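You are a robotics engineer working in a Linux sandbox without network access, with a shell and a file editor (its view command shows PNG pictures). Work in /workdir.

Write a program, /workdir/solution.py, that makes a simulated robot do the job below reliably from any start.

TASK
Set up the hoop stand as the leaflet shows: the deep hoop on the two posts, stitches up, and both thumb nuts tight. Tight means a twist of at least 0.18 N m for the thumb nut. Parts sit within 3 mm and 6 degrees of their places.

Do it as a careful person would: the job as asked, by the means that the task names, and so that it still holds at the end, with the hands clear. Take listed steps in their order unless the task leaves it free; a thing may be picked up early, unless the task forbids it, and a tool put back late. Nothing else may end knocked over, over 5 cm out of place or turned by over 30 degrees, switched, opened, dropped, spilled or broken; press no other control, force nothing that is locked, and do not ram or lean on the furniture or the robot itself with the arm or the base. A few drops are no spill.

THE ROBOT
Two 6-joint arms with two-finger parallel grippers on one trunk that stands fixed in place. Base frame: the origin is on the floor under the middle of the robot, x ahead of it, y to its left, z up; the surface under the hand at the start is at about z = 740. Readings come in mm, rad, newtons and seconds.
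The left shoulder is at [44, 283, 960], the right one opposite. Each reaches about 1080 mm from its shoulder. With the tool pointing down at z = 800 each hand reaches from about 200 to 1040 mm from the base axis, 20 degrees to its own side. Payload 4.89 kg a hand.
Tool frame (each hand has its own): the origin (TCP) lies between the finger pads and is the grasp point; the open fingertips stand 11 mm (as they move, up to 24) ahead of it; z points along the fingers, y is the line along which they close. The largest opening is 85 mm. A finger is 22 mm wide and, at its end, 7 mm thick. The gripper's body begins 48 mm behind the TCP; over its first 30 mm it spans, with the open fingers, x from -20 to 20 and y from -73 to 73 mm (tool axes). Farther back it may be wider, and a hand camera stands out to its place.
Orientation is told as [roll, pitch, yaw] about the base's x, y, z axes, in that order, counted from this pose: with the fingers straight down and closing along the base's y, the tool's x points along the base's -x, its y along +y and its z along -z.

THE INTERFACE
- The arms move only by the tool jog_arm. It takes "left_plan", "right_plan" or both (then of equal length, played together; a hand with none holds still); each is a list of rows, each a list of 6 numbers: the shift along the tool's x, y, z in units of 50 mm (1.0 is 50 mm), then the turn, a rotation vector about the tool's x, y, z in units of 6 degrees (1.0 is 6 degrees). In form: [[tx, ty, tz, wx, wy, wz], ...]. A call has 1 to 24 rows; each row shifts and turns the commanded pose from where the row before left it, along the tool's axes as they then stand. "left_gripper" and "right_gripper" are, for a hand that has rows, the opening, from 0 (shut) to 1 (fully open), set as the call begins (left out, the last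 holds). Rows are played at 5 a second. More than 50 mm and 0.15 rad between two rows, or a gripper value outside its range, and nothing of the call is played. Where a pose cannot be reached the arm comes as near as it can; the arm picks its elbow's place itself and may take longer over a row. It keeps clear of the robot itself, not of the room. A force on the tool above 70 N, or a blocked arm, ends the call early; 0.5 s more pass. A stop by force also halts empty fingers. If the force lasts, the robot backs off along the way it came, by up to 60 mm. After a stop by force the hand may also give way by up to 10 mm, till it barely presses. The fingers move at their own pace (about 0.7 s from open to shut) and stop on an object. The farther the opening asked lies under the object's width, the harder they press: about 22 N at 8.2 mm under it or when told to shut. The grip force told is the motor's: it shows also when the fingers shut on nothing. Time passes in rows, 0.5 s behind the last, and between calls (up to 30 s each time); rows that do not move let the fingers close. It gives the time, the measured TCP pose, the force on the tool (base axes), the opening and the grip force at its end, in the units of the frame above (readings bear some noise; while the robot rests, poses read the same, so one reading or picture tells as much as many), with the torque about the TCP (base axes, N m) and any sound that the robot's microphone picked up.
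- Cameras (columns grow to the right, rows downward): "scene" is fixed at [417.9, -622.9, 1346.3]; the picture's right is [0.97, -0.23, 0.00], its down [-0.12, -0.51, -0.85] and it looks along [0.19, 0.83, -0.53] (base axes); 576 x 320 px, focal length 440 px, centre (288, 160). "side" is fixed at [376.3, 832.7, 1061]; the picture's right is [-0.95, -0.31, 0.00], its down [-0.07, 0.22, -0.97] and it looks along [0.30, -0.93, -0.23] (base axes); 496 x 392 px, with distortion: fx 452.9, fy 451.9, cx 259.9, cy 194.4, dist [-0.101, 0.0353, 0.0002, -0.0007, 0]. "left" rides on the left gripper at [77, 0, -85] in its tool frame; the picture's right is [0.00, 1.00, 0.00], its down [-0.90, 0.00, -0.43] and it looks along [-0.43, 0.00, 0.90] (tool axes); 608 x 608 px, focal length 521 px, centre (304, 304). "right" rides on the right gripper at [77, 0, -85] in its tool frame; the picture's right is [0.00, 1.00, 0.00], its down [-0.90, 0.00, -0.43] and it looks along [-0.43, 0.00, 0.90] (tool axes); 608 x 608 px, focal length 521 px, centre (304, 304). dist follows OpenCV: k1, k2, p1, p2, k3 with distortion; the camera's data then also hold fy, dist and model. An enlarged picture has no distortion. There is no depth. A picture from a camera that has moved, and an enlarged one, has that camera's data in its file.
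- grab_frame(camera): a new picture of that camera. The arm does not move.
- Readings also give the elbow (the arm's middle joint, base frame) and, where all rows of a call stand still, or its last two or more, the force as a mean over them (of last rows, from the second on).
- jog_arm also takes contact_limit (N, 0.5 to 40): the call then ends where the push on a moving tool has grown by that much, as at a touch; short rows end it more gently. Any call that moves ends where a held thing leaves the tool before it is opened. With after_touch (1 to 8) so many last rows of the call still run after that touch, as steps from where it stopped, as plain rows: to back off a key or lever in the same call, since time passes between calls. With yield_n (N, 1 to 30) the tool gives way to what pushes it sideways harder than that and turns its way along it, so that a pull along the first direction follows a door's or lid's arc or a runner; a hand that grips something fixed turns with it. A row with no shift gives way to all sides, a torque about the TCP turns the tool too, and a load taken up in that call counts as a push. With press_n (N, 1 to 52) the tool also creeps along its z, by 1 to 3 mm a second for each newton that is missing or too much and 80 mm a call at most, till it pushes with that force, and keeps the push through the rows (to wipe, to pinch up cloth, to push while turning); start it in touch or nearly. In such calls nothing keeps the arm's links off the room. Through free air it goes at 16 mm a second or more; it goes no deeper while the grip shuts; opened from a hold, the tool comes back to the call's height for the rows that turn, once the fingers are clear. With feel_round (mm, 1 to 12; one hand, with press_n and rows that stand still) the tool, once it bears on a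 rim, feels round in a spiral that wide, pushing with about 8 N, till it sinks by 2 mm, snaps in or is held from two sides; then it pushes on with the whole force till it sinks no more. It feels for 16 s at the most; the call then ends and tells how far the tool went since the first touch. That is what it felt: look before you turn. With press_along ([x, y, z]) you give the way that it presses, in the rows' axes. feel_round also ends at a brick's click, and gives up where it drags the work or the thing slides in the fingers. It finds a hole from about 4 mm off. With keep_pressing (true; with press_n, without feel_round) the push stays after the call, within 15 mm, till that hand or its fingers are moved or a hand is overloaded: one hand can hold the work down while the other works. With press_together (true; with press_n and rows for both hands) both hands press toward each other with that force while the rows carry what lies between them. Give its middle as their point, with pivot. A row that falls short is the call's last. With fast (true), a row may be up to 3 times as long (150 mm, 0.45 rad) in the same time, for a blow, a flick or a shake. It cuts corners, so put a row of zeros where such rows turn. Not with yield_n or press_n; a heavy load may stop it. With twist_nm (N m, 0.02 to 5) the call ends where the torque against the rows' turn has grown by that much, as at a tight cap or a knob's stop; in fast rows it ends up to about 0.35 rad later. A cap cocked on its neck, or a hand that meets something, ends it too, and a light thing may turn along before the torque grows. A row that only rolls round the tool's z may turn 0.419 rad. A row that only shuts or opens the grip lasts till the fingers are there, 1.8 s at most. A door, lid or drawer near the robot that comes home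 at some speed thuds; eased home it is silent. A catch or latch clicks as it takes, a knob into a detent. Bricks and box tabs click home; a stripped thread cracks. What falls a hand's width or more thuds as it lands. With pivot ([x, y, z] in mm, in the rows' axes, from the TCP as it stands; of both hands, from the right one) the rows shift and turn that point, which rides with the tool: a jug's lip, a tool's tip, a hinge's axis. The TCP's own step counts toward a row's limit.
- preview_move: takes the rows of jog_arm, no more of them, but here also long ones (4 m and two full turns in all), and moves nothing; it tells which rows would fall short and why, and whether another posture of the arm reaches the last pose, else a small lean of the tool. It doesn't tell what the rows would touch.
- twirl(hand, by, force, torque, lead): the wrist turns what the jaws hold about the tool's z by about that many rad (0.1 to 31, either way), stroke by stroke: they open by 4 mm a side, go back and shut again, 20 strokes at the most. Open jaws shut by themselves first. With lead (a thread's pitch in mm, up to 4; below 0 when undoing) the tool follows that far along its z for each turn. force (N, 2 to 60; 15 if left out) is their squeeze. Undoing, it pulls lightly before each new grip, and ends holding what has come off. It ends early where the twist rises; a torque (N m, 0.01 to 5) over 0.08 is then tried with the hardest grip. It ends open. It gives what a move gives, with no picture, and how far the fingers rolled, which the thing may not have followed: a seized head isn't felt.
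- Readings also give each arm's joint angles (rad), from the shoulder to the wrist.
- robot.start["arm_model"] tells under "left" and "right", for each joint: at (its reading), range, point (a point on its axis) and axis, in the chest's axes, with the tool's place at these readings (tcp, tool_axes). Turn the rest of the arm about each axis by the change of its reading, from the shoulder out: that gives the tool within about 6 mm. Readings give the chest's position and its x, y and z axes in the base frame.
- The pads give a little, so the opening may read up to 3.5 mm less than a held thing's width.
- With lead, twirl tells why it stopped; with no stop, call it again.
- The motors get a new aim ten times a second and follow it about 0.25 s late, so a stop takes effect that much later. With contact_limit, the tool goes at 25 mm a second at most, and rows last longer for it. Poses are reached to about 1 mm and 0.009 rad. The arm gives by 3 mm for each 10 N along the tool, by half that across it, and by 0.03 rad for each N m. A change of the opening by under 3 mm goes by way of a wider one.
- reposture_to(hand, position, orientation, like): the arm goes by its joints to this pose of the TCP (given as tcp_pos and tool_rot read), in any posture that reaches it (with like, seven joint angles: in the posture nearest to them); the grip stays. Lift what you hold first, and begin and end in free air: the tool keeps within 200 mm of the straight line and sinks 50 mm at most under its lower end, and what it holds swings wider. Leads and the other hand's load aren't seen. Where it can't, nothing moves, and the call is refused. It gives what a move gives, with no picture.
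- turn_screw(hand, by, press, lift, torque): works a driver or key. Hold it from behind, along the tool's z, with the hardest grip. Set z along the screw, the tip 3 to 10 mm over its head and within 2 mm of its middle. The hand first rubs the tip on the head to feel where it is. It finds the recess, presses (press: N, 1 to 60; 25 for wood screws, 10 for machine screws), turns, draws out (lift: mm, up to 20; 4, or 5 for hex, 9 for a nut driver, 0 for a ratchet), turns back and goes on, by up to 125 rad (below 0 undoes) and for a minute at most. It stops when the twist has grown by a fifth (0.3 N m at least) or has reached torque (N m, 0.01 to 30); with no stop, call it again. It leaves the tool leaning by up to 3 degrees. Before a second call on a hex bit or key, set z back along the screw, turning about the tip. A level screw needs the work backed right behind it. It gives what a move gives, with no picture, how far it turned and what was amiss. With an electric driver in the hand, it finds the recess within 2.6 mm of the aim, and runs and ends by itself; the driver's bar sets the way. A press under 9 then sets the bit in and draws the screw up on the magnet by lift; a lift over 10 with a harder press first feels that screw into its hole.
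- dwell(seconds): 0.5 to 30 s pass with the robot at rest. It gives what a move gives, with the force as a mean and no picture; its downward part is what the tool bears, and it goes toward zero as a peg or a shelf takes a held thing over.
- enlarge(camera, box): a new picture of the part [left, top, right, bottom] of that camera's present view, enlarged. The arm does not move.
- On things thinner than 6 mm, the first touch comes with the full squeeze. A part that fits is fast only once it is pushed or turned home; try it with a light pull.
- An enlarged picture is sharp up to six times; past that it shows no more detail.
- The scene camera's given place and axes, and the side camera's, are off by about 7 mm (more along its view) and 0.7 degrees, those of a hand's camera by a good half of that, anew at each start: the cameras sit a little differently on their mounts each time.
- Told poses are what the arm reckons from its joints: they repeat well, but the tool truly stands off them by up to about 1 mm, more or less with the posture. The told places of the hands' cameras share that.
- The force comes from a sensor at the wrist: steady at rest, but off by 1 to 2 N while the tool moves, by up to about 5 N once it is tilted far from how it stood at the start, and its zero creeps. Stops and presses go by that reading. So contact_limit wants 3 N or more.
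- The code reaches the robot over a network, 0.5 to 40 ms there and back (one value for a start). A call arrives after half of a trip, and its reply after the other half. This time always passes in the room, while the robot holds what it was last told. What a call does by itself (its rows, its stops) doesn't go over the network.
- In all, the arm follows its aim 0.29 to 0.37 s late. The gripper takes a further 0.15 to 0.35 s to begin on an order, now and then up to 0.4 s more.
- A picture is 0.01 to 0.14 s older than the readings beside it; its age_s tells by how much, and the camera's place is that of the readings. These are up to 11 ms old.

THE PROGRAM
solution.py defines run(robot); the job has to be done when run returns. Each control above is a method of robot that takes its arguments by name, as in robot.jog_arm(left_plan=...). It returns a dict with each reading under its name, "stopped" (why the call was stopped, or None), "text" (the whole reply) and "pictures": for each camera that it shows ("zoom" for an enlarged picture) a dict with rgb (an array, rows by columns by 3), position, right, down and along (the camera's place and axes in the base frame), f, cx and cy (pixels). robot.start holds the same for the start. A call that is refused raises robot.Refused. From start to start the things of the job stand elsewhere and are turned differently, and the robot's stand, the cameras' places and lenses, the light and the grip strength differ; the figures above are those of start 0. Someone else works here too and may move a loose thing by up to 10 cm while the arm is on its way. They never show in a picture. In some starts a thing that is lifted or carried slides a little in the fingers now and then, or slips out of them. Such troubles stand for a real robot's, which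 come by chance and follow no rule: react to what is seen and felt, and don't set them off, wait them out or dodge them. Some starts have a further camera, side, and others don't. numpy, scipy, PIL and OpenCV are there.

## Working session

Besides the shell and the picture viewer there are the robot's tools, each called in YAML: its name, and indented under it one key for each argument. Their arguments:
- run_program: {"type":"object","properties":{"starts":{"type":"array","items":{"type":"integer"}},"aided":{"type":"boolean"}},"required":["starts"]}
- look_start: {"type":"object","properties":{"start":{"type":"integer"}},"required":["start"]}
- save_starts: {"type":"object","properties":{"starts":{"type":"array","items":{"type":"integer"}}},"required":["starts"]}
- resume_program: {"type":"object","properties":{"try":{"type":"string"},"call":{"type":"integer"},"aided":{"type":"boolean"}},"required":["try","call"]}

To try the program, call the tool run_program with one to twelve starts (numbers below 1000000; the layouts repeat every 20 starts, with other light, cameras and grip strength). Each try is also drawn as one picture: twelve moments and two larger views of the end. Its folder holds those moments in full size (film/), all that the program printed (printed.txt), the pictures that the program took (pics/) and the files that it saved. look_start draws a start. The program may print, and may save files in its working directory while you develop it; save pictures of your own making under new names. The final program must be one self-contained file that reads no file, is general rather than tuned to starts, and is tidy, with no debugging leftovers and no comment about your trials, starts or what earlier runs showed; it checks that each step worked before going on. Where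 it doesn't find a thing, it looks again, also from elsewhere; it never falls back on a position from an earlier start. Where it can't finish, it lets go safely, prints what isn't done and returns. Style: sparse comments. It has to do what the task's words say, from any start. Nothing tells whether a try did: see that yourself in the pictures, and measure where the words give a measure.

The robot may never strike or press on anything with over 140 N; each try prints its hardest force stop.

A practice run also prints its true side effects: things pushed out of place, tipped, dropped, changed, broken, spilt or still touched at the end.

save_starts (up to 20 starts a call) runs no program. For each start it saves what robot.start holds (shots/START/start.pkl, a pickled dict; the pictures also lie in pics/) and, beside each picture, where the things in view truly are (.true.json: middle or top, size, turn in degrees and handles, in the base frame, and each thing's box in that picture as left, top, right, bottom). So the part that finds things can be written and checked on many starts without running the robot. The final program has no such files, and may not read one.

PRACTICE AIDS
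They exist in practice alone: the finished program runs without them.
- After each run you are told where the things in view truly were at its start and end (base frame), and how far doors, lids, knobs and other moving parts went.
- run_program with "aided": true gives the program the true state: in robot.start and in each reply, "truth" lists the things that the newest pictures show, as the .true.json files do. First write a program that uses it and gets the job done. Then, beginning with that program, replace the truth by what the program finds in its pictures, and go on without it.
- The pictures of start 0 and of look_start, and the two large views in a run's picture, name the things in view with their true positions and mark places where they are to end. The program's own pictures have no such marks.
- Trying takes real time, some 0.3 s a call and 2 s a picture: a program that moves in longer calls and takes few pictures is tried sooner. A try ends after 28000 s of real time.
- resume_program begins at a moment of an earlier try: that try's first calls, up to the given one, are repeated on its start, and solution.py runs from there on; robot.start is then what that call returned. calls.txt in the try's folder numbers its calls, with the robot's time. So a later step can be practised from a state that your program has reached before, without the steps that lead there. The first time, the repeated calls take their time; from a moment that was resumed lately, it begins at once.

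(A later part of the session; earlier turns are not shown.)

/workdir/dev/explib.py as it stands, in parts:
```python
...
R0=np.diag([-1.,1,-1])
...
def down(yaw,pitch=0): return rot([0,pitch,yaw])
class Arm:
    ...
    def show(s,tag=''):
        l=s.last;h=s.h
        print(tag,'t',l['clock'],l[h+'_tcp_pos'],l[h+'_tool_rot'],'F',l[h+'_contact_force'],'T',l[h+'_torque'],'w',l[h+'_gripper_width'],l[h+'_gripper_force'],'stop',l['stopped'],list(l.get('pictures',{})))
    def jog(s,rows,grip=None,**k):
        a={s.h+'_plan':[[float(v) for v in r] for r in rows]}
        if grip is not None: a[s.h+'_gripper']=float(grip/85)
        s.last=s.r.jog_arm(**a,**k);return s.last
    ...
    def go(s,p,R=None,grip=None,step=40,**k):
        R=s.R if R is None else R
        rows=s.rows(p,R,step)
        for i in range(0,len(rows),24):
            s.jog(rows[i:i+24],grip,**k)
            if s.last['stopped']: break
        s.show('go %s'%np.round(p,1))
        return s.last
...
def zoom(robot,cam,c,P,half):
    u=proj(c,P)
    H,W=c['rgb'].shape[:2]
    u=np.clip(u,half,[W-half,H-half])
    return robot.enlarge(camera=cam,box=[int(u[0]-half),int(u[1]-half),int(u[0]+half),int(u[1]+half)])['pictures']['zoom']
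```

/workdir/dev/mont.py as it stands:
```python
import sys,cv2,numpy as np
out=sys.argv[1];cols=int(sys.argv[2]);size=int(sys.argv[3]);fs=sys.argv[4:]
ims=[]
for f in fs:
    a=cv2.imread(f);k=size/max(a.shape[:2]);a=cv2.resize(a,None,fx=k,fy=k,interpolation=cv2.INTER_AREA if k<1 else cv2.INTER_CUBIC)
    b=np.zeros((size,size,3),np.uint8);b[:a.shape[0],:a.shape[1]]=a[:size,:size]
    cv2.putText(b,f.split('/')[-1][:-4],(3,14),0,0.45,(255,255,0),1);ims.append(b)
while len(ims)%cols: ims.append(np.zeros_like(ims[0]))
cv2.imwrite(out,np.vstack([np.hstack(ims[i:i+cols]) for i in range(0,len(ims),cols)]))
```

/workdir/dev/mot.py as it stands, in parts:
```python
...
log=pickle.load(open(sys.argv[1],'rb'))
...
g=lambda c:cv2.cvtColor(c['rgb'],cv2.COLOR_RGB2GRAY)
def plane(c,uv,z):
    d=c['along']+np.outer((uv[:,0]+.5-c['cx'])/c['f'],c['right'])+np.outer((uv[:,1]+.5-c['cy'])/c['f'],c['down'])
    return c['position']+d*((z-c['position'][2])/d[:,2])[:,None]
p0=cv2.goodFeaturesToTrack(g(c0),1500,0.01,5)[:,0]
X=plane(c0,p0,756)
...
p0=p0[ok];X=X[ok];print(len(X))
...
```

```bash
cd /workdir; python3 - <<'E'
src=open('dev/mot.py').read().split('cmd=np.zeros')[0]
import sys; sys.argv=['','runs/004_start0/log.pkl']
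exec(src)
cmd=np.zeros(3);E=[]
sel=np.linalg.norm(X[:,:2]-[680,225],axis=1)<25
for d,p,R,c,q in log[:-4]:
    cmd+=R0@d
    p1,st,_=cv2.calcOpticalFlowPyrLK(g(c0),g(c),p0[sel],None)
    seen=-np.median(plane(c0,p1,756)-X[sel],0)[:2]
    err=np.median(plane(c,p1,756)-X[sel],0)[:2]
    E.append([*(cmd[:2]-seen),*((p-log[0][1])[:2]-seen),*err])
    if len(E)<22: print(cmd[:2],'read',(p-log[0][1])[:2],'seen',seen,'camerr',err)
print(np.std(E,0))
E
```

```text
866
[ 0.00  0.00] read [ 0.00  0.00] seen [-0.00 -0.00] camerr [ 0.00  0.00]
[-0.30  0.00] read [ 0.00  0.00] seen [-0.03  0.01] camerr [ 0.00 -0.01]
[-0.60  0.00] read [ 0.00  0.00] seen [-0.02  0.01] camerr [-0.00  0.01]
[-0.90  0.00] read [ 0.00  0.00] seen [-0.03  0.00] camerr [ 0.01  0.01]
[-1.20  0.00] read [-1.20  0.30] seen [-0.95  0.24] camerr [ 0.19 -0.06]
[-1.50  0.00] read [-1.10  0.30] seen [-1.00  0.24] camerr [ 0.23 -0.03]
[-1.80  0.00] read [-1.10  0.30] seen [-1.00  0.23] camerr [ 0.23 -0.04]
[-2.10  0.00] read [-1.90 -0.30] seen [-2.01 -0.47] camerr [ 0.18  0.16]
[-2.40  0.00] read [-1.90 -0.10] seen [-1.92 -0.20] camerr [ 0.08  0.11]
[-2.10  0.00] read [-1.90 -0.20] seen [-1.91 -0.21] camerr [ 0.08  0.11]
[-1.80  0.00] read [-1.90 -0.10] seen [-1.90 -0.20] camerr [ 0.07  0.13]
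[-1.50  0.00] read [-1.30 -0.60] seen [-0.98 -0.38] camerr [-0.21  0.11]
[-1.20  0.00] read [-1.40 -0.50] seen [-1.08 -0.33] camerr [-0.14  0.15]
[-0.90  0.00] read [-1.40 -0.50] seen [-1.11 -0.33] camerr [-0.11  0.15]
[-0.90  0.30] read [-1.40 -0.50] seen [-1.14 -0.32] camerr [-0.16  0.15]
[-0.90  0.60] read [-0.80  0.60] seen [-0.89  0.68] camerr [ 0.05  0.06]
[-0.90  0.90] read [-0.80  0.60] seen [-0.86  0.68] camerr [ 0.08  0.05]
[-0.90  1.20] read [-0.80  0.60] seen [-0.88  0.68] camerr [ 0.10  0.07]
[-0.90  1.50] read [-0.70  1.30] seen [-0.71  1.57] camerr [ 0.05  0.15]
[-0.90  1.80] read [-0.70  1.10] seen [-0.75  1.25] camerr [ 0.11  0.27]
[-0.90  2.10] read [-0.50  2.00] seen [-0.52  2.18] camerr [ 0.18 -0.07]
[ 0.25  0.28  0.13  0.14  0.16  0.10]
```

```bash
cd /workdir; cat > dev/cal1.py <<'E'
import pickle,numpy as np,cv2,sys,itertools,time
from scipy.optimize import least_squares
sys.path.insert(0,'dev')
from explib import *
np.set_printoptions(suppress=True,precision=2,linewidth=200,floatmode='fixed',sign=' ')
log=pickle.load(open('runs/003_start0/log.pkl','rb'))[:13]
def axes(c): return np.stack([c['right'],c['down'],c['along']],1)
def fixed(c,x):
    C=axes(c);return c['position']+C@x[:3],C@Rot.from_rotvec(x[3:6]/1000).as_matrix()
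def rays(c,x,uv):
    o,C=fixed(c,x);f=c['f']*(1+x[6]/1000)
    d=np.c_[(uv+.5-[c['cx'],c['cy']])/f,np.ones(len(uv))]@C.T
    return o,d/np.linalg.norm(d,axis=1)[:,None]
if __name__=='__main__':
    sift=cv2.SIFT_create(contrastThreshold=0.02,enable_precise_upscale=True)
    F=[sift.detectAndCompute(cv2.cvtColor(l[3]['rgb'],cv2.COLOR_RGB2GRAY),None) for l in log]
    def res(x,prs):
        out=[]
        for i,j,a,b in prs:
            o1,d1=rays(log[i][3],x,a);o2,d2=rays(log[j][3],x,b)
            P1=o1+d1*((756+x[7]-o1[2])/d1[:,2])[:,None];P2=o2+d2*((756+x[7]-o2[2])/d2[:,2])[:,None]
            out.append((P1-P2)[:,:2])
        return np.vstack(out)
    pairs=[]
    for i,j in itertools.combinations(range(7),2):
        m=[a for a,b in cv2.BFMatcher().knnMatch(F[i][1],F[j][1],2) if a.distance<.75*b.distance]
        a=np.array([F[i][0][k.queryIdx].pt for k in m]);b=np.array([F[j][0][k.trainIdx].pt for k in m])
        o,d=rays(log[i][3],np.zeros(8),a);P=o+d*((756-o[2])/d[:,2])[:,None]
        r=np.linalg.norm(P[:,:2]-[662,230],axis=1)
        ok=(np.linalg.norm(res(np.zeros(8),[(i,j,a,b)]),axis=1)<15)&((r<28)|((r>46)&(r<58)))
        print(i,j,ok.sum(),end='; ')
        pairs.append((i,j,a[ok][::3],b[ok][::3]))
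    print()
    for sub,ff in((range(7),1),([0,1,2,3,4],1),([0,1,2,3,5],1),([0,1,3,5],1),(range(7),0)):
        prs=[p for p in pairs if p[0] in sub and p[1] in sub]
        s=least_squares(lambda x:np.r_[res(x,prs).ravel(),x[:3]/4*.2,x[3:6]/7*.2,x[6]*ff*100],np.zeros(8),loss='soft_l1',f_scale=.2)
        print(list(sub),s.x,np.median(abs(s.fun)))
        if ff and len(sub)==7: np.save('dev/cal_s0.npy',s.x)
E
python3 dev/cal1.py; python3 dev/mont.py dev/v.png 3 608 $(ls runs/003_start0/pics/*left.png | sed -n '7p;9p;11p;12p;13p;14p')
```

```text
0 1 156; 0 2 142; 0 3 129; 0 4 108; 0 5 152; 0 6 104; 1 2 412; 1 3 383; 1 4 297; 1 5 412; 1 6 267; 2 3 307; 2 4 266; 2 5 399; 2 6 143; 3 4 435; 3 5 432; 3 6 168; 4 5 424; 4 6 98; 5 6 157; 
[0, 1, 2, 3, 4, 5, 6] [-4.42  0.42  2.51  3.27  8.14 -4.87 -0.00  0.00] 0.08999125662251117
[0, 1, 2, 3, 4] [-4.49 -2.04  8.13  3.63  8.43 -5.56 -0.00 -5.97] 0.06277040976817716
[0, 1, 2, 3, 5] [-4.48  0.44  2.83  3.70  8.44 -5.85  0.00 -0.27] 0.06044802366056956
[0, 1, 3, 5] [-4.42  0.47  2.64  3.71  8.23 -5.27  0.00 -0.26] 0.06249620752441842
[0, 1, 2, 3, 4, 5, 6] [-4.44  0.42  2.51  3.29  8.17 -4.89 -3.02  0.01] 0.08954954894670664
```

View /workdir/dev/v.png

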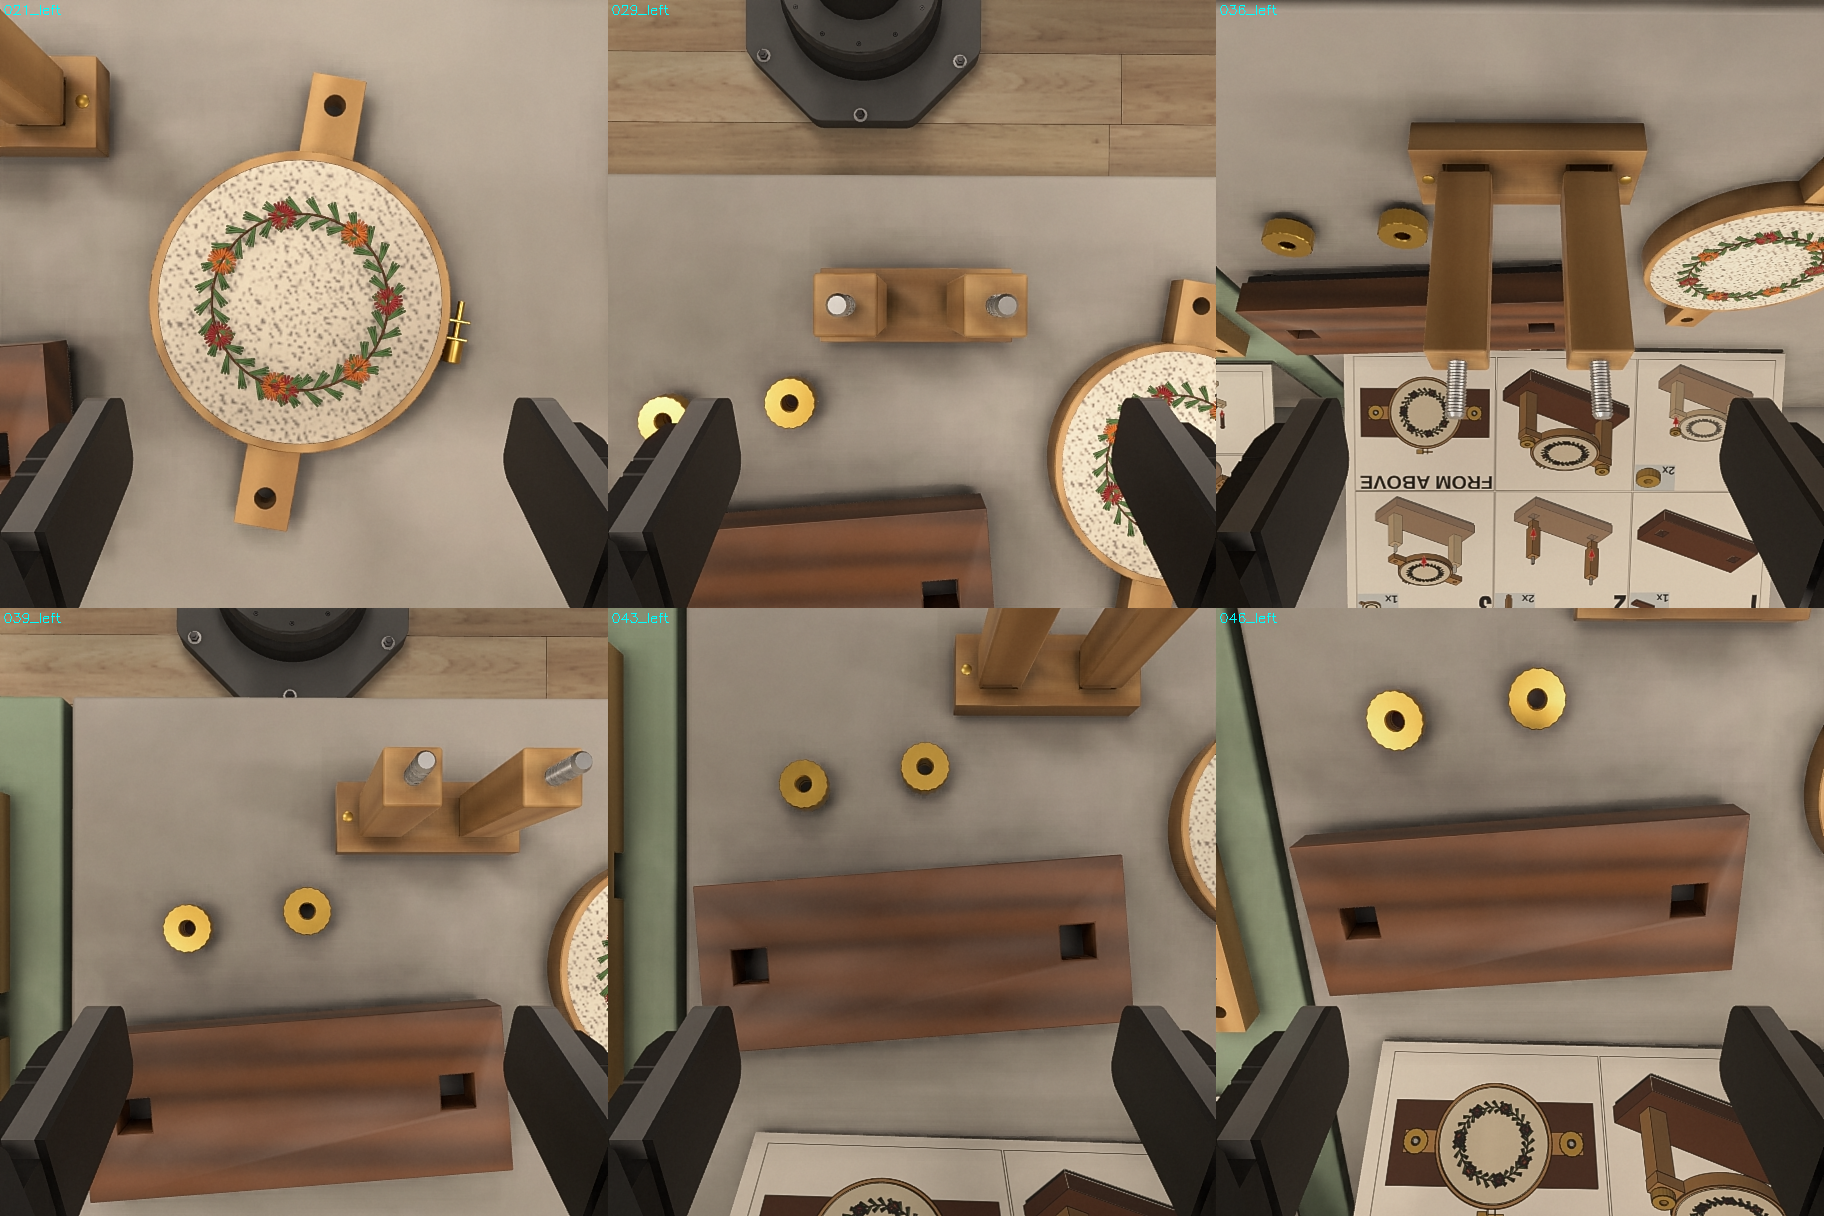

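```bash
cd /workdir; cat > dev/meas.py <<'E'
import sys;sys.path.insert(0,'dev')
from cal1 import *
x=np.load('dev/cal_s0.npy')
def pr(c,P):
    o,C=fixed(c,x);q=(P-o)@C
    return q[...,:2]/q[...,2:]*c['f']+[c['cx']-.5,c['cy']-.5]
def ortho(c,o,ex,ey,half,n=450,step=5):
    g=(np.arange(n)+.5-n/2)*2*half/n
    P=np.array(o)+g[None,:,None]*np.array(ex)+g[:,None,None]*np.array(ey)
    uv=pr(c,P).astype(np.float32)
    im=cv2.remap(c['rgb'][...,::-1],uv[...,0],uv[...,1],cv2.INTER_CUBIC)
    ov=im.copy()
    for t in np.arange(-(half//step)*step,half+.1,step):
        k=int(round(t*n/2/half+n/2-.5));col=(0,255,0) if t==0 else (255,255,0)
        cv2.line(ov,(k,0),(k,n),col);cv2.line(ov,(0,k),(n,k),col)
    return cv2.addWeighted(im,.7,ov,.3,0)
def ax(a): a=np.radians(a);return np.array([np.cos(a),np.sin(a),0]),np.array([-np.sin(a),np.cos(a),0])
def hit(c,uv,z,k=2):
    o,d=rays(c,x,np.array(uv,float));return o+d*((z-o[k])/d[:,k])[:,None]
if __name__=='__main__':
    C=[l[3] for l in log]
    for z in(752,754,756):print(z,hit(C[5],[[334.5,105],[264.5,497.5]],z))
    s=hit(C[11],[[750.5-608,965.5-608],[1077.5-608,941-608]],770);print(s,np.linalg.norm(s[0]-s[1]))
    h=hit(C[5],[[334.5,105],[264.5,497.5]],754)
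    ims=[ortho(C[5],h[0],*ax(-10),30),ortho(C[6],h[0],*ax(-10),30),ortho(C[6],h[1],*ax(-10),30),ortho(C[11],s[1],*ax(-86),30),
     ortho(C[9],[575,118,850],[0,1,0],[0,0,-1],25),ortho(C[9],[563,118,760],[0,1,0],[0,0,-1],25),ortho(C[7],[575,118,867],*ax(0),15),ortho(C[12],[629,21,754],*ax(0),20)]
    cv2.imwrite('dev/v.png',np.vstack([np.hstack(ims[:4]),np.hstack(ims[4:])]))
E
python3 dev/meas.py
```

```text
752 [[ 574.23  246.58  752.00]
 [ 748.84  217.25  752.00]]
754 [[ 575.00  246.46  754.00]
 [ 748.09  217.38  754.00]]
756 [[ 575.76  246.34  756.00]
 [ 747.35  217.52  756.00]]
[[739.63 -70.86 770.00]
 [725.59 103.32 770.00]] 174.75064982728532
```

View /workdir/dev/v.png

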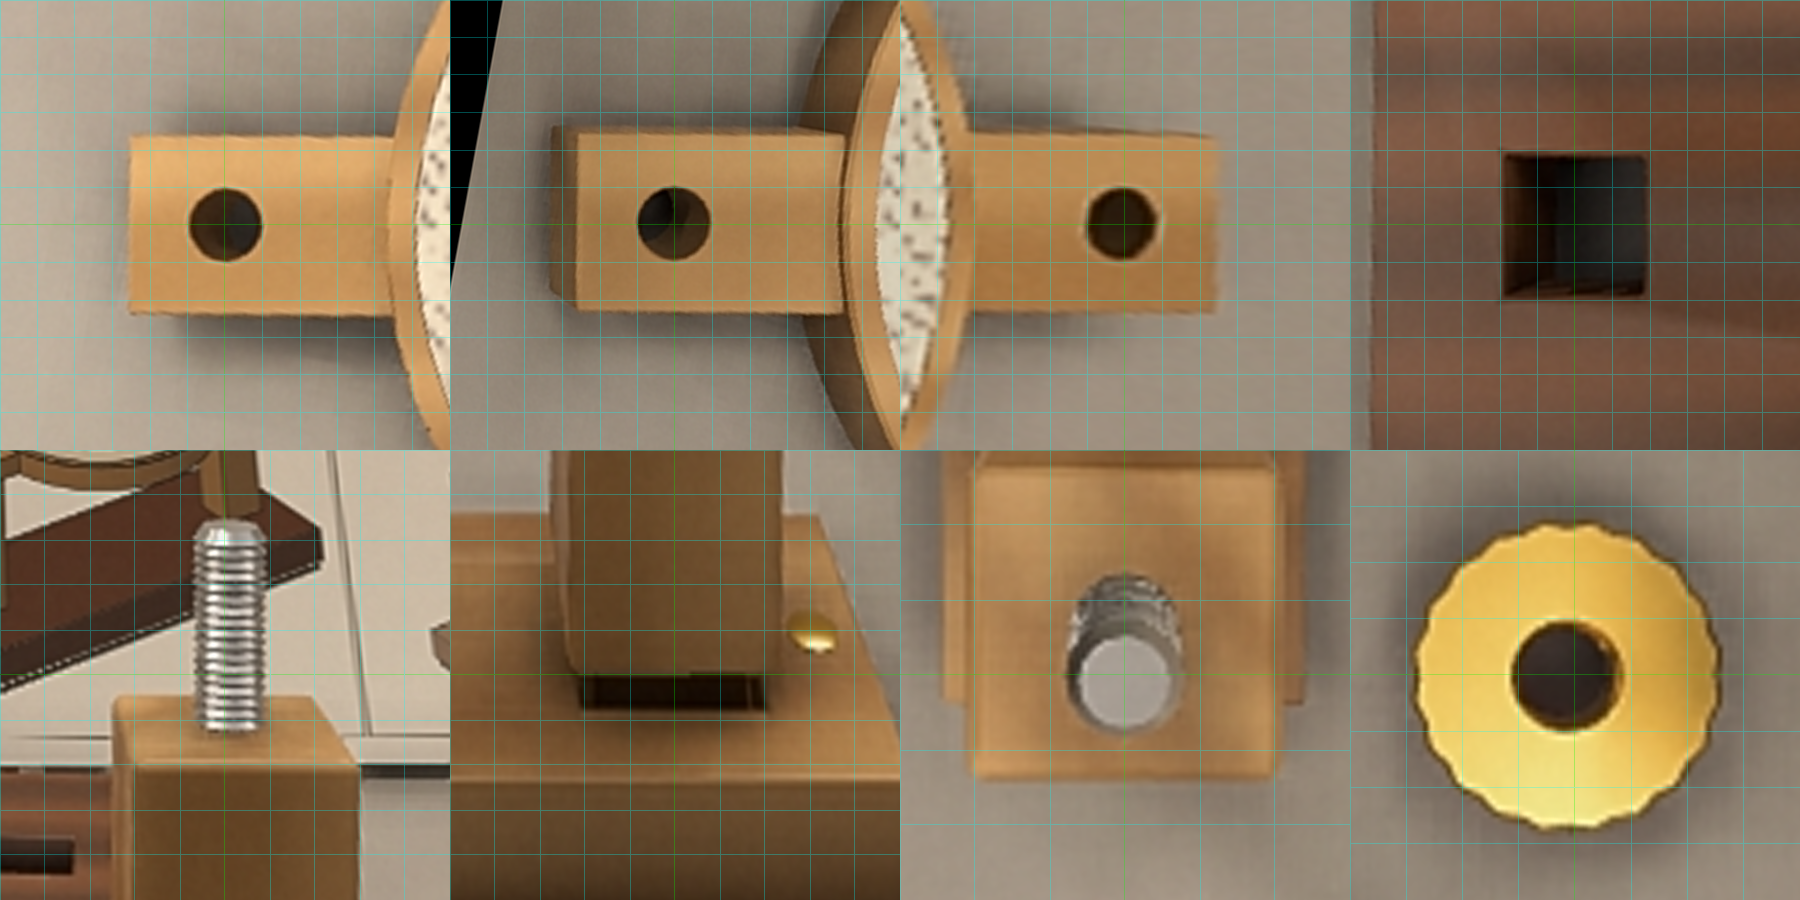

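```bash
cd /workdir; cat dev/explib.py > solution.py; cat >> solution.py <<'E'
def extra(r):
    print('   |',[l for l in r['text'].split('\n') if not l.startswith(('left_','right_','chest','clock','left joints','right joints'))])
def run(robot):
    L=Arm(robot,'left');Rr=Arm(robot,'right')
    side=robot.start['pictures']['side']
    def snap(A,P,half=45):
        t=robot.grab_frame(camera=A.h)['truth'];zoom(robot,'side',side,P,half);return t
    def truth(n): return [t for t in robot.grab_frame(camera='left')['truth'] if t['name']==n]
    L.go([560,340,800],down(0),grip=24);L.go([560,340,750],down(0),contact_limit=4,step=2.5);extra(L.last)
    L.go([560,340,920],down(0))
    for A,post,sock,yaw in((L,[575,118],[725.5,103.9],-np.pi/2),(Rr,[575,62],[739.7,-71.4],np.pi/2)):
        A.go([*post,920],down(yaw),grip=50)
        A.go([*post,835],down(yaw));snap(A,[*post,830])
        A.jog([[0]*6],0);A.show('shut');extra(A.last)
        A.go([*post,890],down(yaw),step=10);extra(A.last)
        A.go([*sock,890],down(0.08));A.go([*sock,870],down(0.08));snap(A,[*sock,810])
        A.go([*sock,840],down(0.08),contact_limit=6,step=2);extra(A.last)
        A.jog([[0]*6]*3,press_n=15,feel_round=3);A.show('feel');extra(A.last)
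        A.jog([[0]*6]*5,press_n=30);A.show('press');extra(A.last)
        snap(A,[*sock,810])
        A.jog([[0]*6],50);A.show('open')
        A.go([*sock,930],down(0.08))
        A.go([560,250*(1 if A is L else -1),950],down(0))
    L.go([575,246,815],down(0),grip=50)
    h=truth('deep embroidery hoop')[0];print(h)
    a=np.radians(h['yaw']);u=np.array([np.cos(a),np.sin(a)]);c=np.array(h['centre'][:2])-5.5*np.array([-u[1],u[0]])
    g=c-u*84
    L.go([*g,800],down(a));L.go([*g,766],down(a),contact_limit=6);snap(L,[*c,760])
    L.jog([[0]*6],0);L.show('shut');snap(L,[*c,760])
    L.go([*g,800],down(a),step=5);extra(L.last);L.last=robot.dwell(seconds=1);L.show('dw');print(truth('deep embroidery hoop'))
    L.go([*g,930],down(a),step=20);L.last=robot.dwell(seconds=10);L.show('dw');print(truth('deep embroidery hoop'));snap(L,[*c,900],80)
    print(truth('square post'))
E
cat > dev/show.sh <<'E'
d=$(ls -d runs/* | tail -1); echo $d; cut -c1-400 $d/printed.txt | sed 's/stop None \[\]//'
E
```

```text
(no output)
```

run_program:
  starts: [0]
  aided: true

```text
start 0: the program ran to its end; ended at 108 s after 57 calls; force stops 0; side effects: hs hoop is still touched; picture: runs/005_start0/film.png
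truly, at the start (base frame, mm): hoop stand base middle [733.0, 15.0, 755.0], turned -86.0 degrees; square post middle [575.0, 118.0, 803.0], turned -90.0 degrees; square post middle [575.0, 62.0, 803.0], turned -90.0 degrees; deep embroidery hoop middle [663.0, 236.0, 748.0], turned -10.0 degrees; thumb nut middle [629.0, 21.0, 747.0], turned 81.0 degrees; thumb nut middle [639.0, -48.0, 747.0], turned 84.0 degrees; bearing ring middle [565.0, -310.0, 745.0], turned -90.0 degrees; notched arm middle [690.0, -227.0, 750.0], turned 180.0 degrees; notched arm middle [690.0, -169.0, 750.0], turned -180.0 degrees; bearing ring middle [565.0, -380.0, 745.0], turned -90.0 degrees; swift knob middle [565.0, -453.0, 752.0], turned -90.0 degrees; swift foot middle [735.0, -395.0, 789.0], turned -90.0 degrees; red tape gun middle [714.0, 452.0, 769.0], turned 10.0 degrees
truly, at the end (base frame, mm): hoop stand base middle [733.0, 15.0, 755.0], turned -86.0 degrees; square post middle [726.0, 103.0, 813.0], turned 4.0 degrees; square post middle [740.0, -72.0, 813.0], turned -175.0 degrees; deep embroidery hoop middle [666.0, 315.0, 913.0], turned -8.0 degrees; thumb nut middle [629.0, 21.0, 747.0], turned 81.0 degrees; thumb nut middle [639.0, -48.0, 747.0], turned 84.0 degrees; bearing ring middle [565.0, -310.0, 745.0], turned -90.0 degrees; notched arm middle [690.0, -227.0, 750.0], turned 180.0 degrees; bearing ring middle [565.0, -380.0, 745.0], turned -90.0 degrees; notched arm middle [690.0, -169.0, 750.0], turned -180.0 degrees; red tape gun middle [714.0, 452.0, 769.0], turned 10.0 degrees; swift knob middle [565.0, -453.0, 752.0], turned -90.0 degrees; swift foot middle [735.0, -395.0, 789.0], turned -90.0 degrees; swift peg middle [585.0, -575.0, 786.0], turned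 -90.0 degrees; swift peg middle [635.0, -575.0, 786.0], turned -90.0 degrees; swift peg middle [685.0, -575.0, 786.0], turned -90.0 degrees
truly, parts that move: brown carton back bottom flap turns from 90 (shut) to 0 (open) degrees: 0 at the start, 0 to 0 on the way, 0 at the end; brown carton back wall turns from 90 (shut) to 0 (open) degrees: 178 at the start, 178 to 178 on the way, 178 at the end
] [-0.009, -0.005, 0.096] F [2.8, -5.6, 8.2] T [-0.33, -0.05, -0.14] w 24.1 21.4 stop None []
   | ['the right tool went since the first touch: [-0.7, 0.8, -2.5]']
press t 80.1 [739.9, -71.1, 829.0] [-0.009, -0.005, 0.087] F [-0.1, -7.6, 16.3] T [-0.28, 0.05, -0.02] w 24.1 21.6 stop None []
   | []
open t 81.9 [739.8, -71.2, 829.2] [-0.011, -0.005, 0.087] F [-0.1, 0.1, -0.1] T [-0.02, -0.01, 0.0] w 49.9 0.1 stop None []
go [739.7 -71.4 930. ] t 83.1 [738.3, -70.2, 921.8] [0.014, 0.002, 0.078] F [0.2, -0.3, -0.5] T [0.04, 0.04, 0.0] w 49.9 0.0 stop None []
go [ 560 -250  950] t 85.2 [560.6, -250.3, 949.9] [0.002, 0.0, 0.003] F [0.2, 0.2, -0.4] T [-0.03, 0.04, 0.01] w 49.9 0.1 stop None []
go [575 246 815] t 86.7 [574.9, 245.7, 814.8] [0.002, 0.005, 0.004] F [-0.3, 1.1, 0.8] T [-0.16, -0.04, 0.02] w 49.9 0.0 stop None []
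{'name': 'deep embroidery hoop', 'centre': [666.0, 316.0, 748.0], 'size': [202.0, 143.0, 17.0], 'yaw': -8.0, 'tilt': 0, 'foot_top_z': [740.0, 756.0]}
go [582.1 322.2 800. ] t 87.8 [582.2, 322.3, 800.0] [-0.002, -0.005, -0.142] F [0.4, 1.1, 0.6] T [-0.14, 0.04, 0.02] w 49.9 0.0 stop None []
go [582.1 322.2 766. ] t 89.8 [582.6, 322.5, 766.6] [0.002, 0.005, -0.141] F [0.5, 1.3, 0.2] T [-0.18, 0.08, 0.02] w 49.9 0.0 stop None []
shut t 91.8 [582.6, 322.5, 766.5] [0.002, 0.005, -0.141] F [0.3, 0.9, 0.2] T [-0.11, 0.04, 0.0] w 24.1 21.5 stop None []
go [582.1 322.2 800. ] t 93.9 [581.9, 322.7, 799.5] [0.0, -0.002, -0.141] F [0.1, 1.3, -0.9] T [-0.19, 0.05, -0.02] w 24.1 21.9 stop None []
   | []
dw t 95.5 [581.9, 322.7, 799.4] [0.0, -0.002, -0.141] F [0.2, 1.3, -1.1] T [-0.18, 0.07, -0.01] w 24.1 21.9 stop None []
[{'name': 'deep embroidery hoop', 'centre': [666.0, 316.0, 782.0], 'size': [202.0, 143.0, 17.0], 'yaw': -8.0, 'tilt': 0, 'foot_top_z': [773.0, 791.0]}]
go [582.1 322.2 930. ] t 97.5 [582.0, 321.4, 930.8] [0.0, -0.002, -0.141] F [0.2, 1.2, -0.6] T [-0.18, 0.07, 0.0] w 24.1 21.1 stop None []
dw t 108.1 [582.0, 321.4, 930.6] [0.0, -0.002, -0.141] F [-0.2, 1.1, -0.5] T [-0.14, 0.02, 0.0] w 24.1 21.6 stop None []
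[{'name': 'deep embroidery hoop', 'centre': [666.0, 315.0, 913.0], 'size': [202.0, 143.0, 17.0], 'yaw': -8.0, 'tilt': 0, 'foot_top_z': [904.0, 922.0]}]
[{'name': 'square post', 'centre': [726.0, 103.0, 813.0], 'size': [24.0, 24.0, 127.0], 'yaw': 4.0, 'tilt': 0, 'foot_top_z': [750.0, 877.0]}, {'name': 'square post', 'centre': [740.0, -72.0, 813.0], 'size': [24.0, 24.0, 127.0], 'yaw': -175.0, 'tilt': 0, 'foot_top_z': [750.0, 877.0]}]
```

```bash
cd /workdir; bash dev/show.sh; d=$(ls -d runs/* | tail -1); python3 dev/mont.py dev/v.png 4 450 $(ls $d/pics/*.png | grep -v /000_ | sed -n '1,6p;9,10p;14p;16p;20,21p')
```

```text
runs/005_start0
go [560 340 800] t 2.3 [559.9, 340.5, 799.9] [-0.002, 0.002, 0.0] F [-0.1, 0.7, 0.0] T [-0.1, -0.02, 0.01] w 24.1 0.0 
go [560 340 750] t 5.1 [560.2, 340.5, 777.6] [0.0, 0.002, 0.0] F [0.4, 1.0, 0.4] T [-0.14, 0.03, 0.01] w 24.1 0.0 stop stopped in row 11 (left hand): the force on the tool changed by as much as was asked; the commanded pose now lies on the row's line, as far along as the tool got []
   | ["stopped in row 11 (left hand): the force on the tool changed by as much as was asked; the commanded pose now lies on the row's line, as far along as the tool got"]
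go [560 340 920] t 6.6 [558.8, 339.8, 920.4] [0.0, -0.005, 0.0] F [0.0, 1.1, 0.1] T [-0.16, -0.01, 0.0] w 24.1 0.0 
go [575 118 920] t 9.7 [575.3, 118.0, 918.8] [-0.005, 0.005, -1.567] F [0.0, 1.1, 0.3] T [-0.16, 0.01, 0.0] w 49.9 0.0 
go [575 118 835] t 11.1 [575.0, 118.0, 835.7] [0.002, -0.003, -1.576] F [0.4, 0.7, 0.0] T [-0.1, 0.08, 0.0] w 49.9 0.0 
shut t 12.4 [574.9, 118.0, 835.5] [0.002, -0.005, -1.576] F [-0.1, 1.5, 0.5] T [-0.23, -0.04, 0.0] w 24.1 21.9 
   | []
go [575 118 890] t 14.3 [574.9, 118.3, 889.6] [0.003, 0.004, -1.567] F [0.2, 1.4, -0.6] T [-0.21, 0.02, 0.0] w 24.1 21.7 
   | []
go [725.5 103.9 890. ] t 17.4 [725.9, 103.0, 889.9] [0.0, 0.002, 0.077] F [0.2, 1.2, -0.3] T [-0.18, 0.03, 0.0] w 24.1 22.1 
go [725.5 103.9 870. ] t 18.3 [725.5, 104.2, 870.2] [0.0, 0.002, 0.077] F [0.0, 0.1, -0.1] T [-0.01, 0.0, 0.02] w 24.1 21.8 
go [725.5 103.9 840. ] t 22.1 [725.9, 103.3, 845.5] [0.0, -0.003, 0.084] F [0.6, 0.5, 1.1] T [-0.11, -0.06, 0.01] w 24.1 21.8 stop stopped in row 16 (left hand): the force on the tool changed by as much as was asked; the commanded pose now lies on the row's line, as far along as the tool got []
   | ["stopped in row 16 (left hand): the force on the tool changed by as much as was asked; the commanded pose now lies on the row's line, as far along as the tool got"]
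feel t 39.3 [725.1, 102.7, 842.6] [-0.002, -0.008, 0.058] F [3.6, 1.1, 7.0] T [-0.12, -0.1, 0.0] w 24.1 21.6 
   | ['the left tool went since the first touch: [-0.6, -0.6, -2.9]']
press t 41.0 [724.5, 102.3, 829.1] [-0.001, -0.007, 0.066] F [-1.1, 1.4, 15.1] T [-0.09, 0.02, 0.03] w 24.1 22.1 
   | []
open t 43.0 [724.4, 102.4, 829.2] [-0.001, -0.007, 0.066] F [0.4, 1.4, -0.2] T [-0.19, 0.05, 0.01] w 49.9 0.0 
go [725.5 103.9 930. ] t 44.2 [725.0, 104.4, 922.2] [0.003, 0.005, 0.084] F [-0.3, 0.5, -0.3] T [-0.06, -0.05, 0.0] w 49.9 0.1 
go [560 250 950] t 46.1 [559.4, 250.3, 949.1] [-0.007, -0.007, 0.003] F [0.5, 0.2, -0.4] T [-0.01, 0.07, 0.0] w 49.9 0.1 
go [575  62 920] t 49.2 [575.4, 62.5, 920.9] [0.003, 0.003, 1.569] F [0.2, -0.1, 0.7] T [0.02, 0.04, 0.01] w 50.5 0.0 
go [575  62 835] t 50.5 [575.4, 62.1, 834.6] [-0.005, -0.003, 1.576] F [0.2, 0.0, 0.2] T [0.01, 0.04, 0.01] w 50.5 0.0 
shut t 52.0 [575.3, 62.1, 834.4] [-0.005, -0.003, 1.576] F [-0.2, -0.2, 0.2] T [0.03, 0.02, 0.01] w 24.1 21.6 
   | []
go [575  62 890] t 53.9 [575.5, 62.2, 890.7] [0.002, 0.002, 1.567] F [0.1, 0.0, -0.8] T [0.01, 0.02, 0.02] w 24.1 21.9 
   | []
go [739.7 -71.4 890. ] t 56.7 [739.6, -72.3, 888.4] [0.0, -0.004, 0.082] F [-0.1, -0.1, -0.5] T [0.02, 0.0, 0.02] w 24.1 21.8 
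go [739.7 -71.4 870. ] t 57.6 [739.7, -71.3, 869.8] [0.002, 0.005, 0.082] F [0.6, -0.2, -0.3] T [0.04, 0.09, 0.01] w 24.1 21.7 
go [739.7 -71.4 840. ] t 59.8 [740.0, -71.3, 861.6] [-0.005, 0.0, 0.073] F [0.7, -0.1, -0.6] T [-0.05, 0.04, 0.0] w 24.1 21.8 stop stopped in row 8 (right hand): the force on the tool changed by as much as was asked; the commanded pose now lies on the row's line, as far along as the tool got []
   | ["stopped in row 8 (right hand): the force on the tool changed by as much as was asked; the commanded pose now lies on the row's line, as far along as the tool got"]
feel t 78.4 [738.9, -70.9, 841.5] [-0.009, -0.005, 0.096] F [2.8, -5.6, 8.2] T [-0.33, -0.05, -0.14] w 24.1 21.4 
   | ['the right tool went since the first touch: [-0.7, 0.8, -2.5]']
press t 80.1 [739.9, -71.1, 829.0] [-0.009, -0.005, 0.087] F [-0.1, -7.6, 16.3] T [-0.28, 0.05, -0.02] w 24.1 21.6 
   | []
open t 81.9 [739.8, -71.2, 829.2] [-0.011, -0.005, 0.087] F [-0.1, 0.1, -0.1] T [-0.02, -0.01, 0.0] w 49.9 0.1 
go [739.7 -71.4 930. ] t 83.1 [738.3, -70.2, 921.8] [0.014, 0.002, 0.078] F [0.2, -0.3, -0.5] T [0.04, 0.04, 0.0] w 49.9 0.0 
go [ 560 -250  950] t 85.2 [560.6, -250.3, 949.9] [0.002, 0.0, 0.003] F [0.2, 0.2, -0.4] T [-0.03, 0.04, 0.01] w 49.9 0.1 
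go [575 246 815] t 86.7 [574.9, 245.7, 814.8] [0.002, 0.005, 0.004] F [-0.3, 1.1, 0.8] T [-0.16, -0.04, 0.02] w 49.9 0.0 
{'name': 'deep embroidery hoop', 'centre': [666.0, 316.0, 748.0], 'size': [202.0, 143.0, 17.0], 'yaw': -8.0, 'tilt': 0, 'foot_top_z': [740.0, 756.0]}
go [582.1 322.2 800. ] t 87.8 [582.2, 322.3, 800.0] [-0.002, -0.005, -0.142] F [0.4, 1.1, 0.6] T [-0.14, 0.04, 0.02] w 49.9 0.0 
go [582.1 322.2 766. ] t 89.8 [582.6, 322.5, 766.6] [0.002, 0.005, -0.141] F [0.5, 1.3, 0.2] T [-0.18, 0.08, 0.02] w 49.9 0.0 
shut t 91.8 [582.6, 322.5, 766.5] [0.002, 0.005, -0.141] F [0.3, 0.9, 0.2] T [-0.11, 0.04, 0.0] w 24.1 21.5 
go [582.1 322.2 800. ] t 93.9 [581.9, 322.7, 799.5] [0.0, -0.002, -0.141] F [0.1, 1.3, -0.9] T [-0.19, 0.05, -0.02] w 24.1 21.9 
   | []
dw t 95.5 [581.9, 322.7, 799.4] [0.0, -0.002, -0.141] F [0.2, 1.3, -1.1] T [-0.18, 0.07, -0.01] w 24.1 21.9 
[{'name': 'deep embroidery hoop', 'centre': [666.0, 316.0, 782.0], 'size': [202.0, 143.0, 17.0], 'yaw': -8.0, 'tilt': 0, 'foot_top_z': [773.0, 791.0]}]
go [582.1 322.2 930. ] t 97.5 [582.0, 321.4, 930.8] [0.0, -0.002, -0.141] F [0.2, 1.2, -0.6] T [-0.18, 0.07, 0.0] w 24.1 21.1 
dw t 108.1 [582.0, 321.4, 930.6] [0.0, -0.002, -0.141] F [-0.2, 1.1, -0.5] T [-0.14, 0.02, 0.0] w 24.1 21.6 
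[{'name': 'deep embroidery hoop', 'centre': [666.0, 315.0, 913.0], 'size': [202.0, 143.0, 17.0], 'yaw': -8.0, 'tilt': 0, 'foot_top_z': [904.0, 922.0]}]
[{'name': 'square post', 'centre': [726.0, 103.0, 813.0], 'size': [24.0, 24.0, 127.0], 'yaw': 4.0, 'tilt': 0, 'foot_top_z': [750.0, 877.0]}, {'name': 'square post', 'centre': [740.0, -72.0, 813.0], 'size': [24.0, 24.0, 127.0], 'yaw': -175.0, 'tilt': 0, 'foot_top_z': [750.0, 877.0]}]
```

View /workdir/dev/v.png

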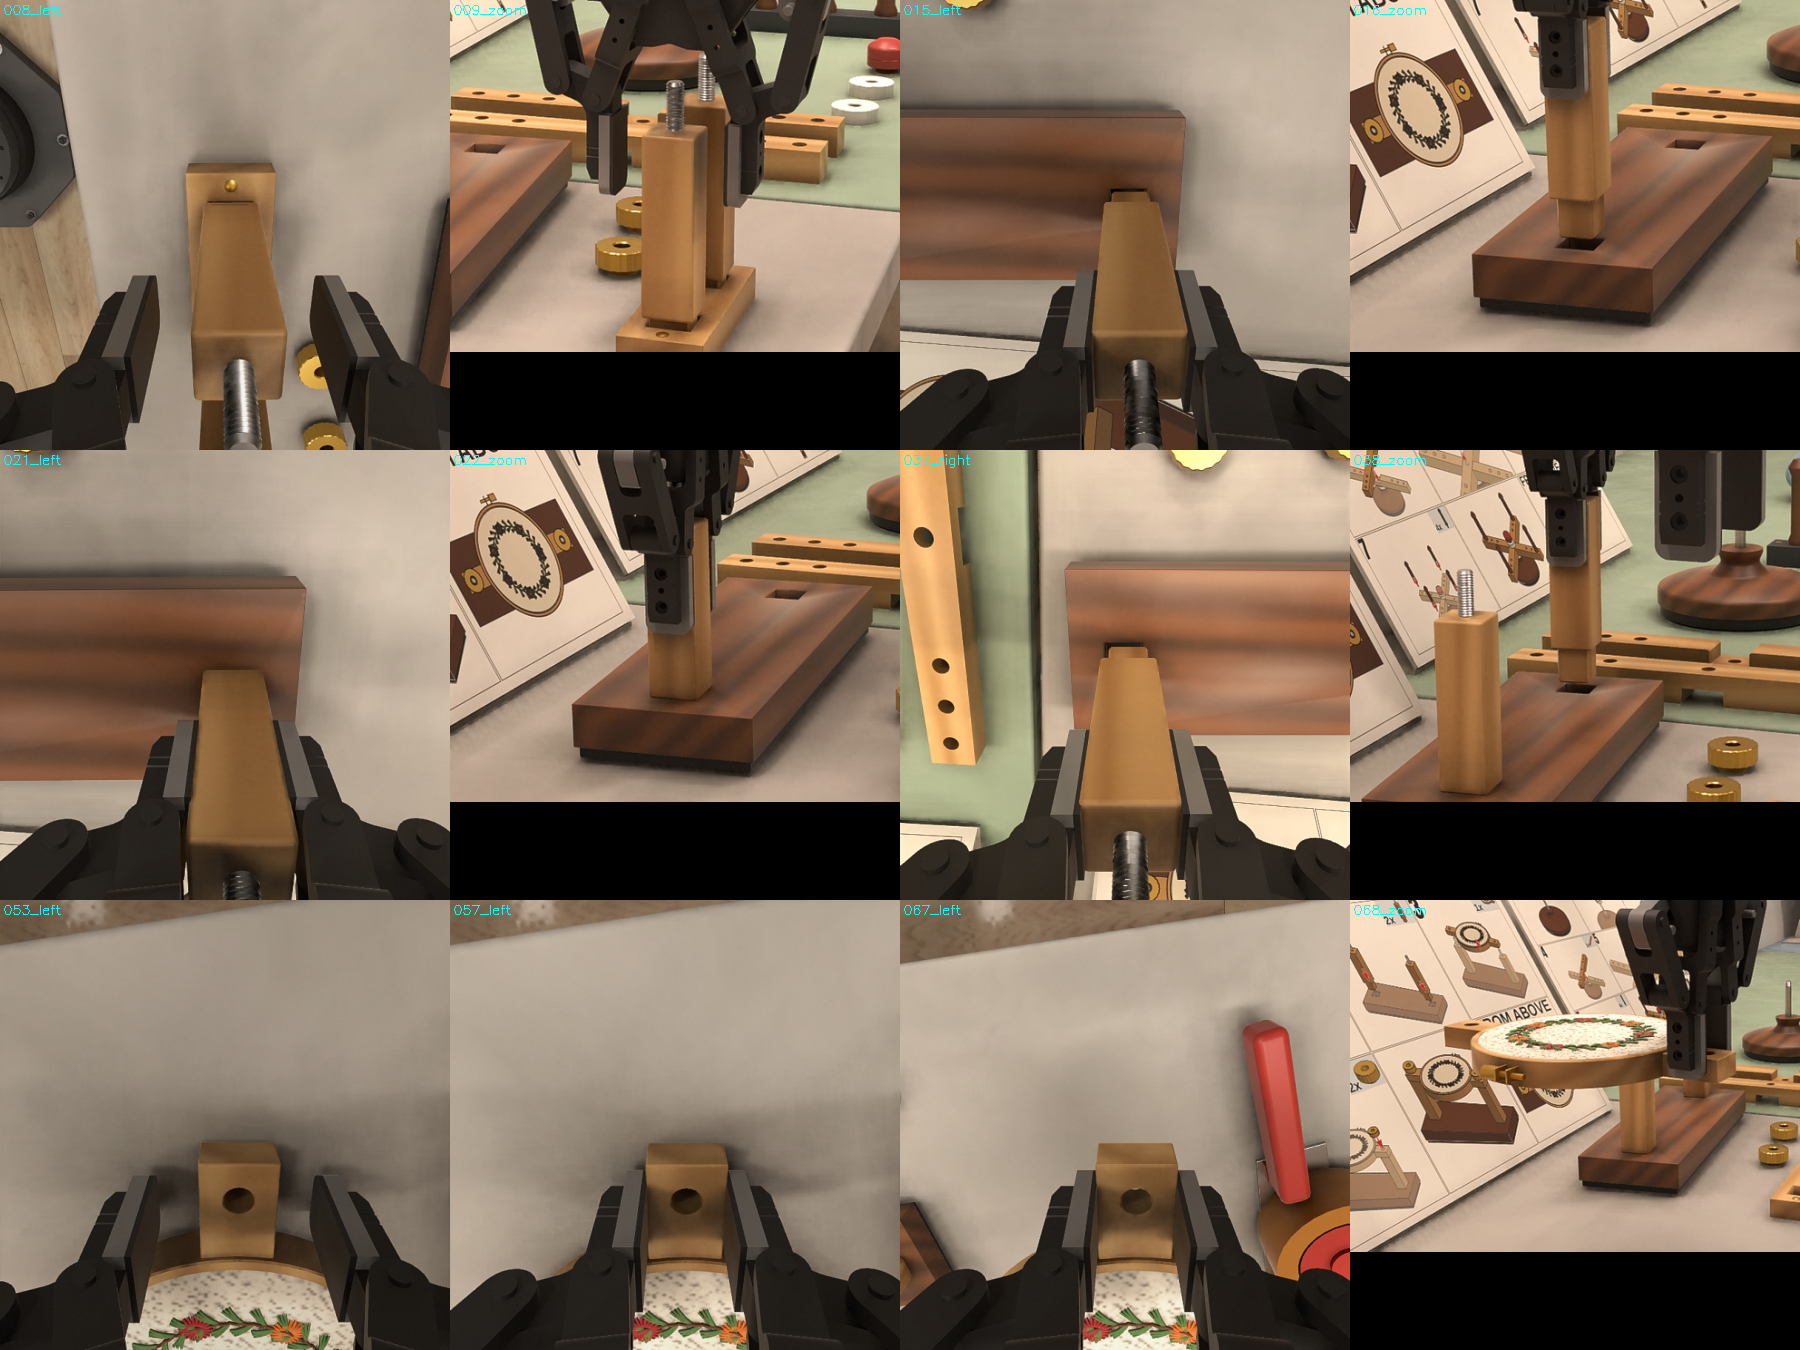

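```bash
cd /workdir; cat dev/explib.py > solution.py; cat >> solution.py <<'E'
def extra(r):
    print('   |',[l for l in r['text'].split('\n') if not l.startswith(('left_','right_','chest','clock','left joints','right joints'))],[k for k in r if not k.startswith(('left_','right_','chest'))])
def run(robot):
    L=Arm(robot,'left');Rr=Arm(robot,'right')
    side=robot.grab_frame(camera='side')['pictures']['side']
    def snap(A,P,half=45):
        t=robot.grab_frame(camera=A.h)['truth'];zoom(robot,'side',side,P,half);return t
    def truth(n): return [t for t in robot.dwell(seconds=.5)['truth'] if t['name']==n]
    s=np.array([725.7,103.4]);a=np.radians(-85.4);u=np.array([np.cos(a),np.sin(a)])
    g=s+4.3*u
    L.go([*g,930],down(a));L.go([*g,910],down(a));snap(L,[733,15,860])
    L.go([*g,875],down(a),contact_limit=4,step=2);snap(L,[733,15,860]);print(truth('deep embroidery hoop'))
    if L.p[2]>883:
        L.jog([[0]*6]*3,press_n=4,feel_round=3);L.show('feel');extra(L.last)
    L.jog([[0]*6],45);L.go([*g,950]);print(truth('deep embroidery hoop'))
    n=truth('thumb nut')[0]['centre'][:2]
    L.go([*n,950],down(0));L.go([*n,800],down(0));L.go([*n,768],down(0),contact_limit=5);snap(L,[*n,760])
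    L.jog([[0]*6],0);L.show('shut')
    L.go([*n,950],down(0));L.go([*s,950],down(0));L.go([*s,915],down(0));snap(L,[*s,870])
    L.go([*s,890],down(0),contact_limit=4,step=2);snap(L,[*s,870]);print(truth('thumb nut'))
    for k in range(4):
        L.last=robot.twirl(hand='left',by=[6,25,25,10][k],force=15,torque=0.25,lead=1.25);L.show('twirl');extra(L.last);snap(L,[*s,870]);print(truth('thumb nut'))
E
```

```text
(no output)
```

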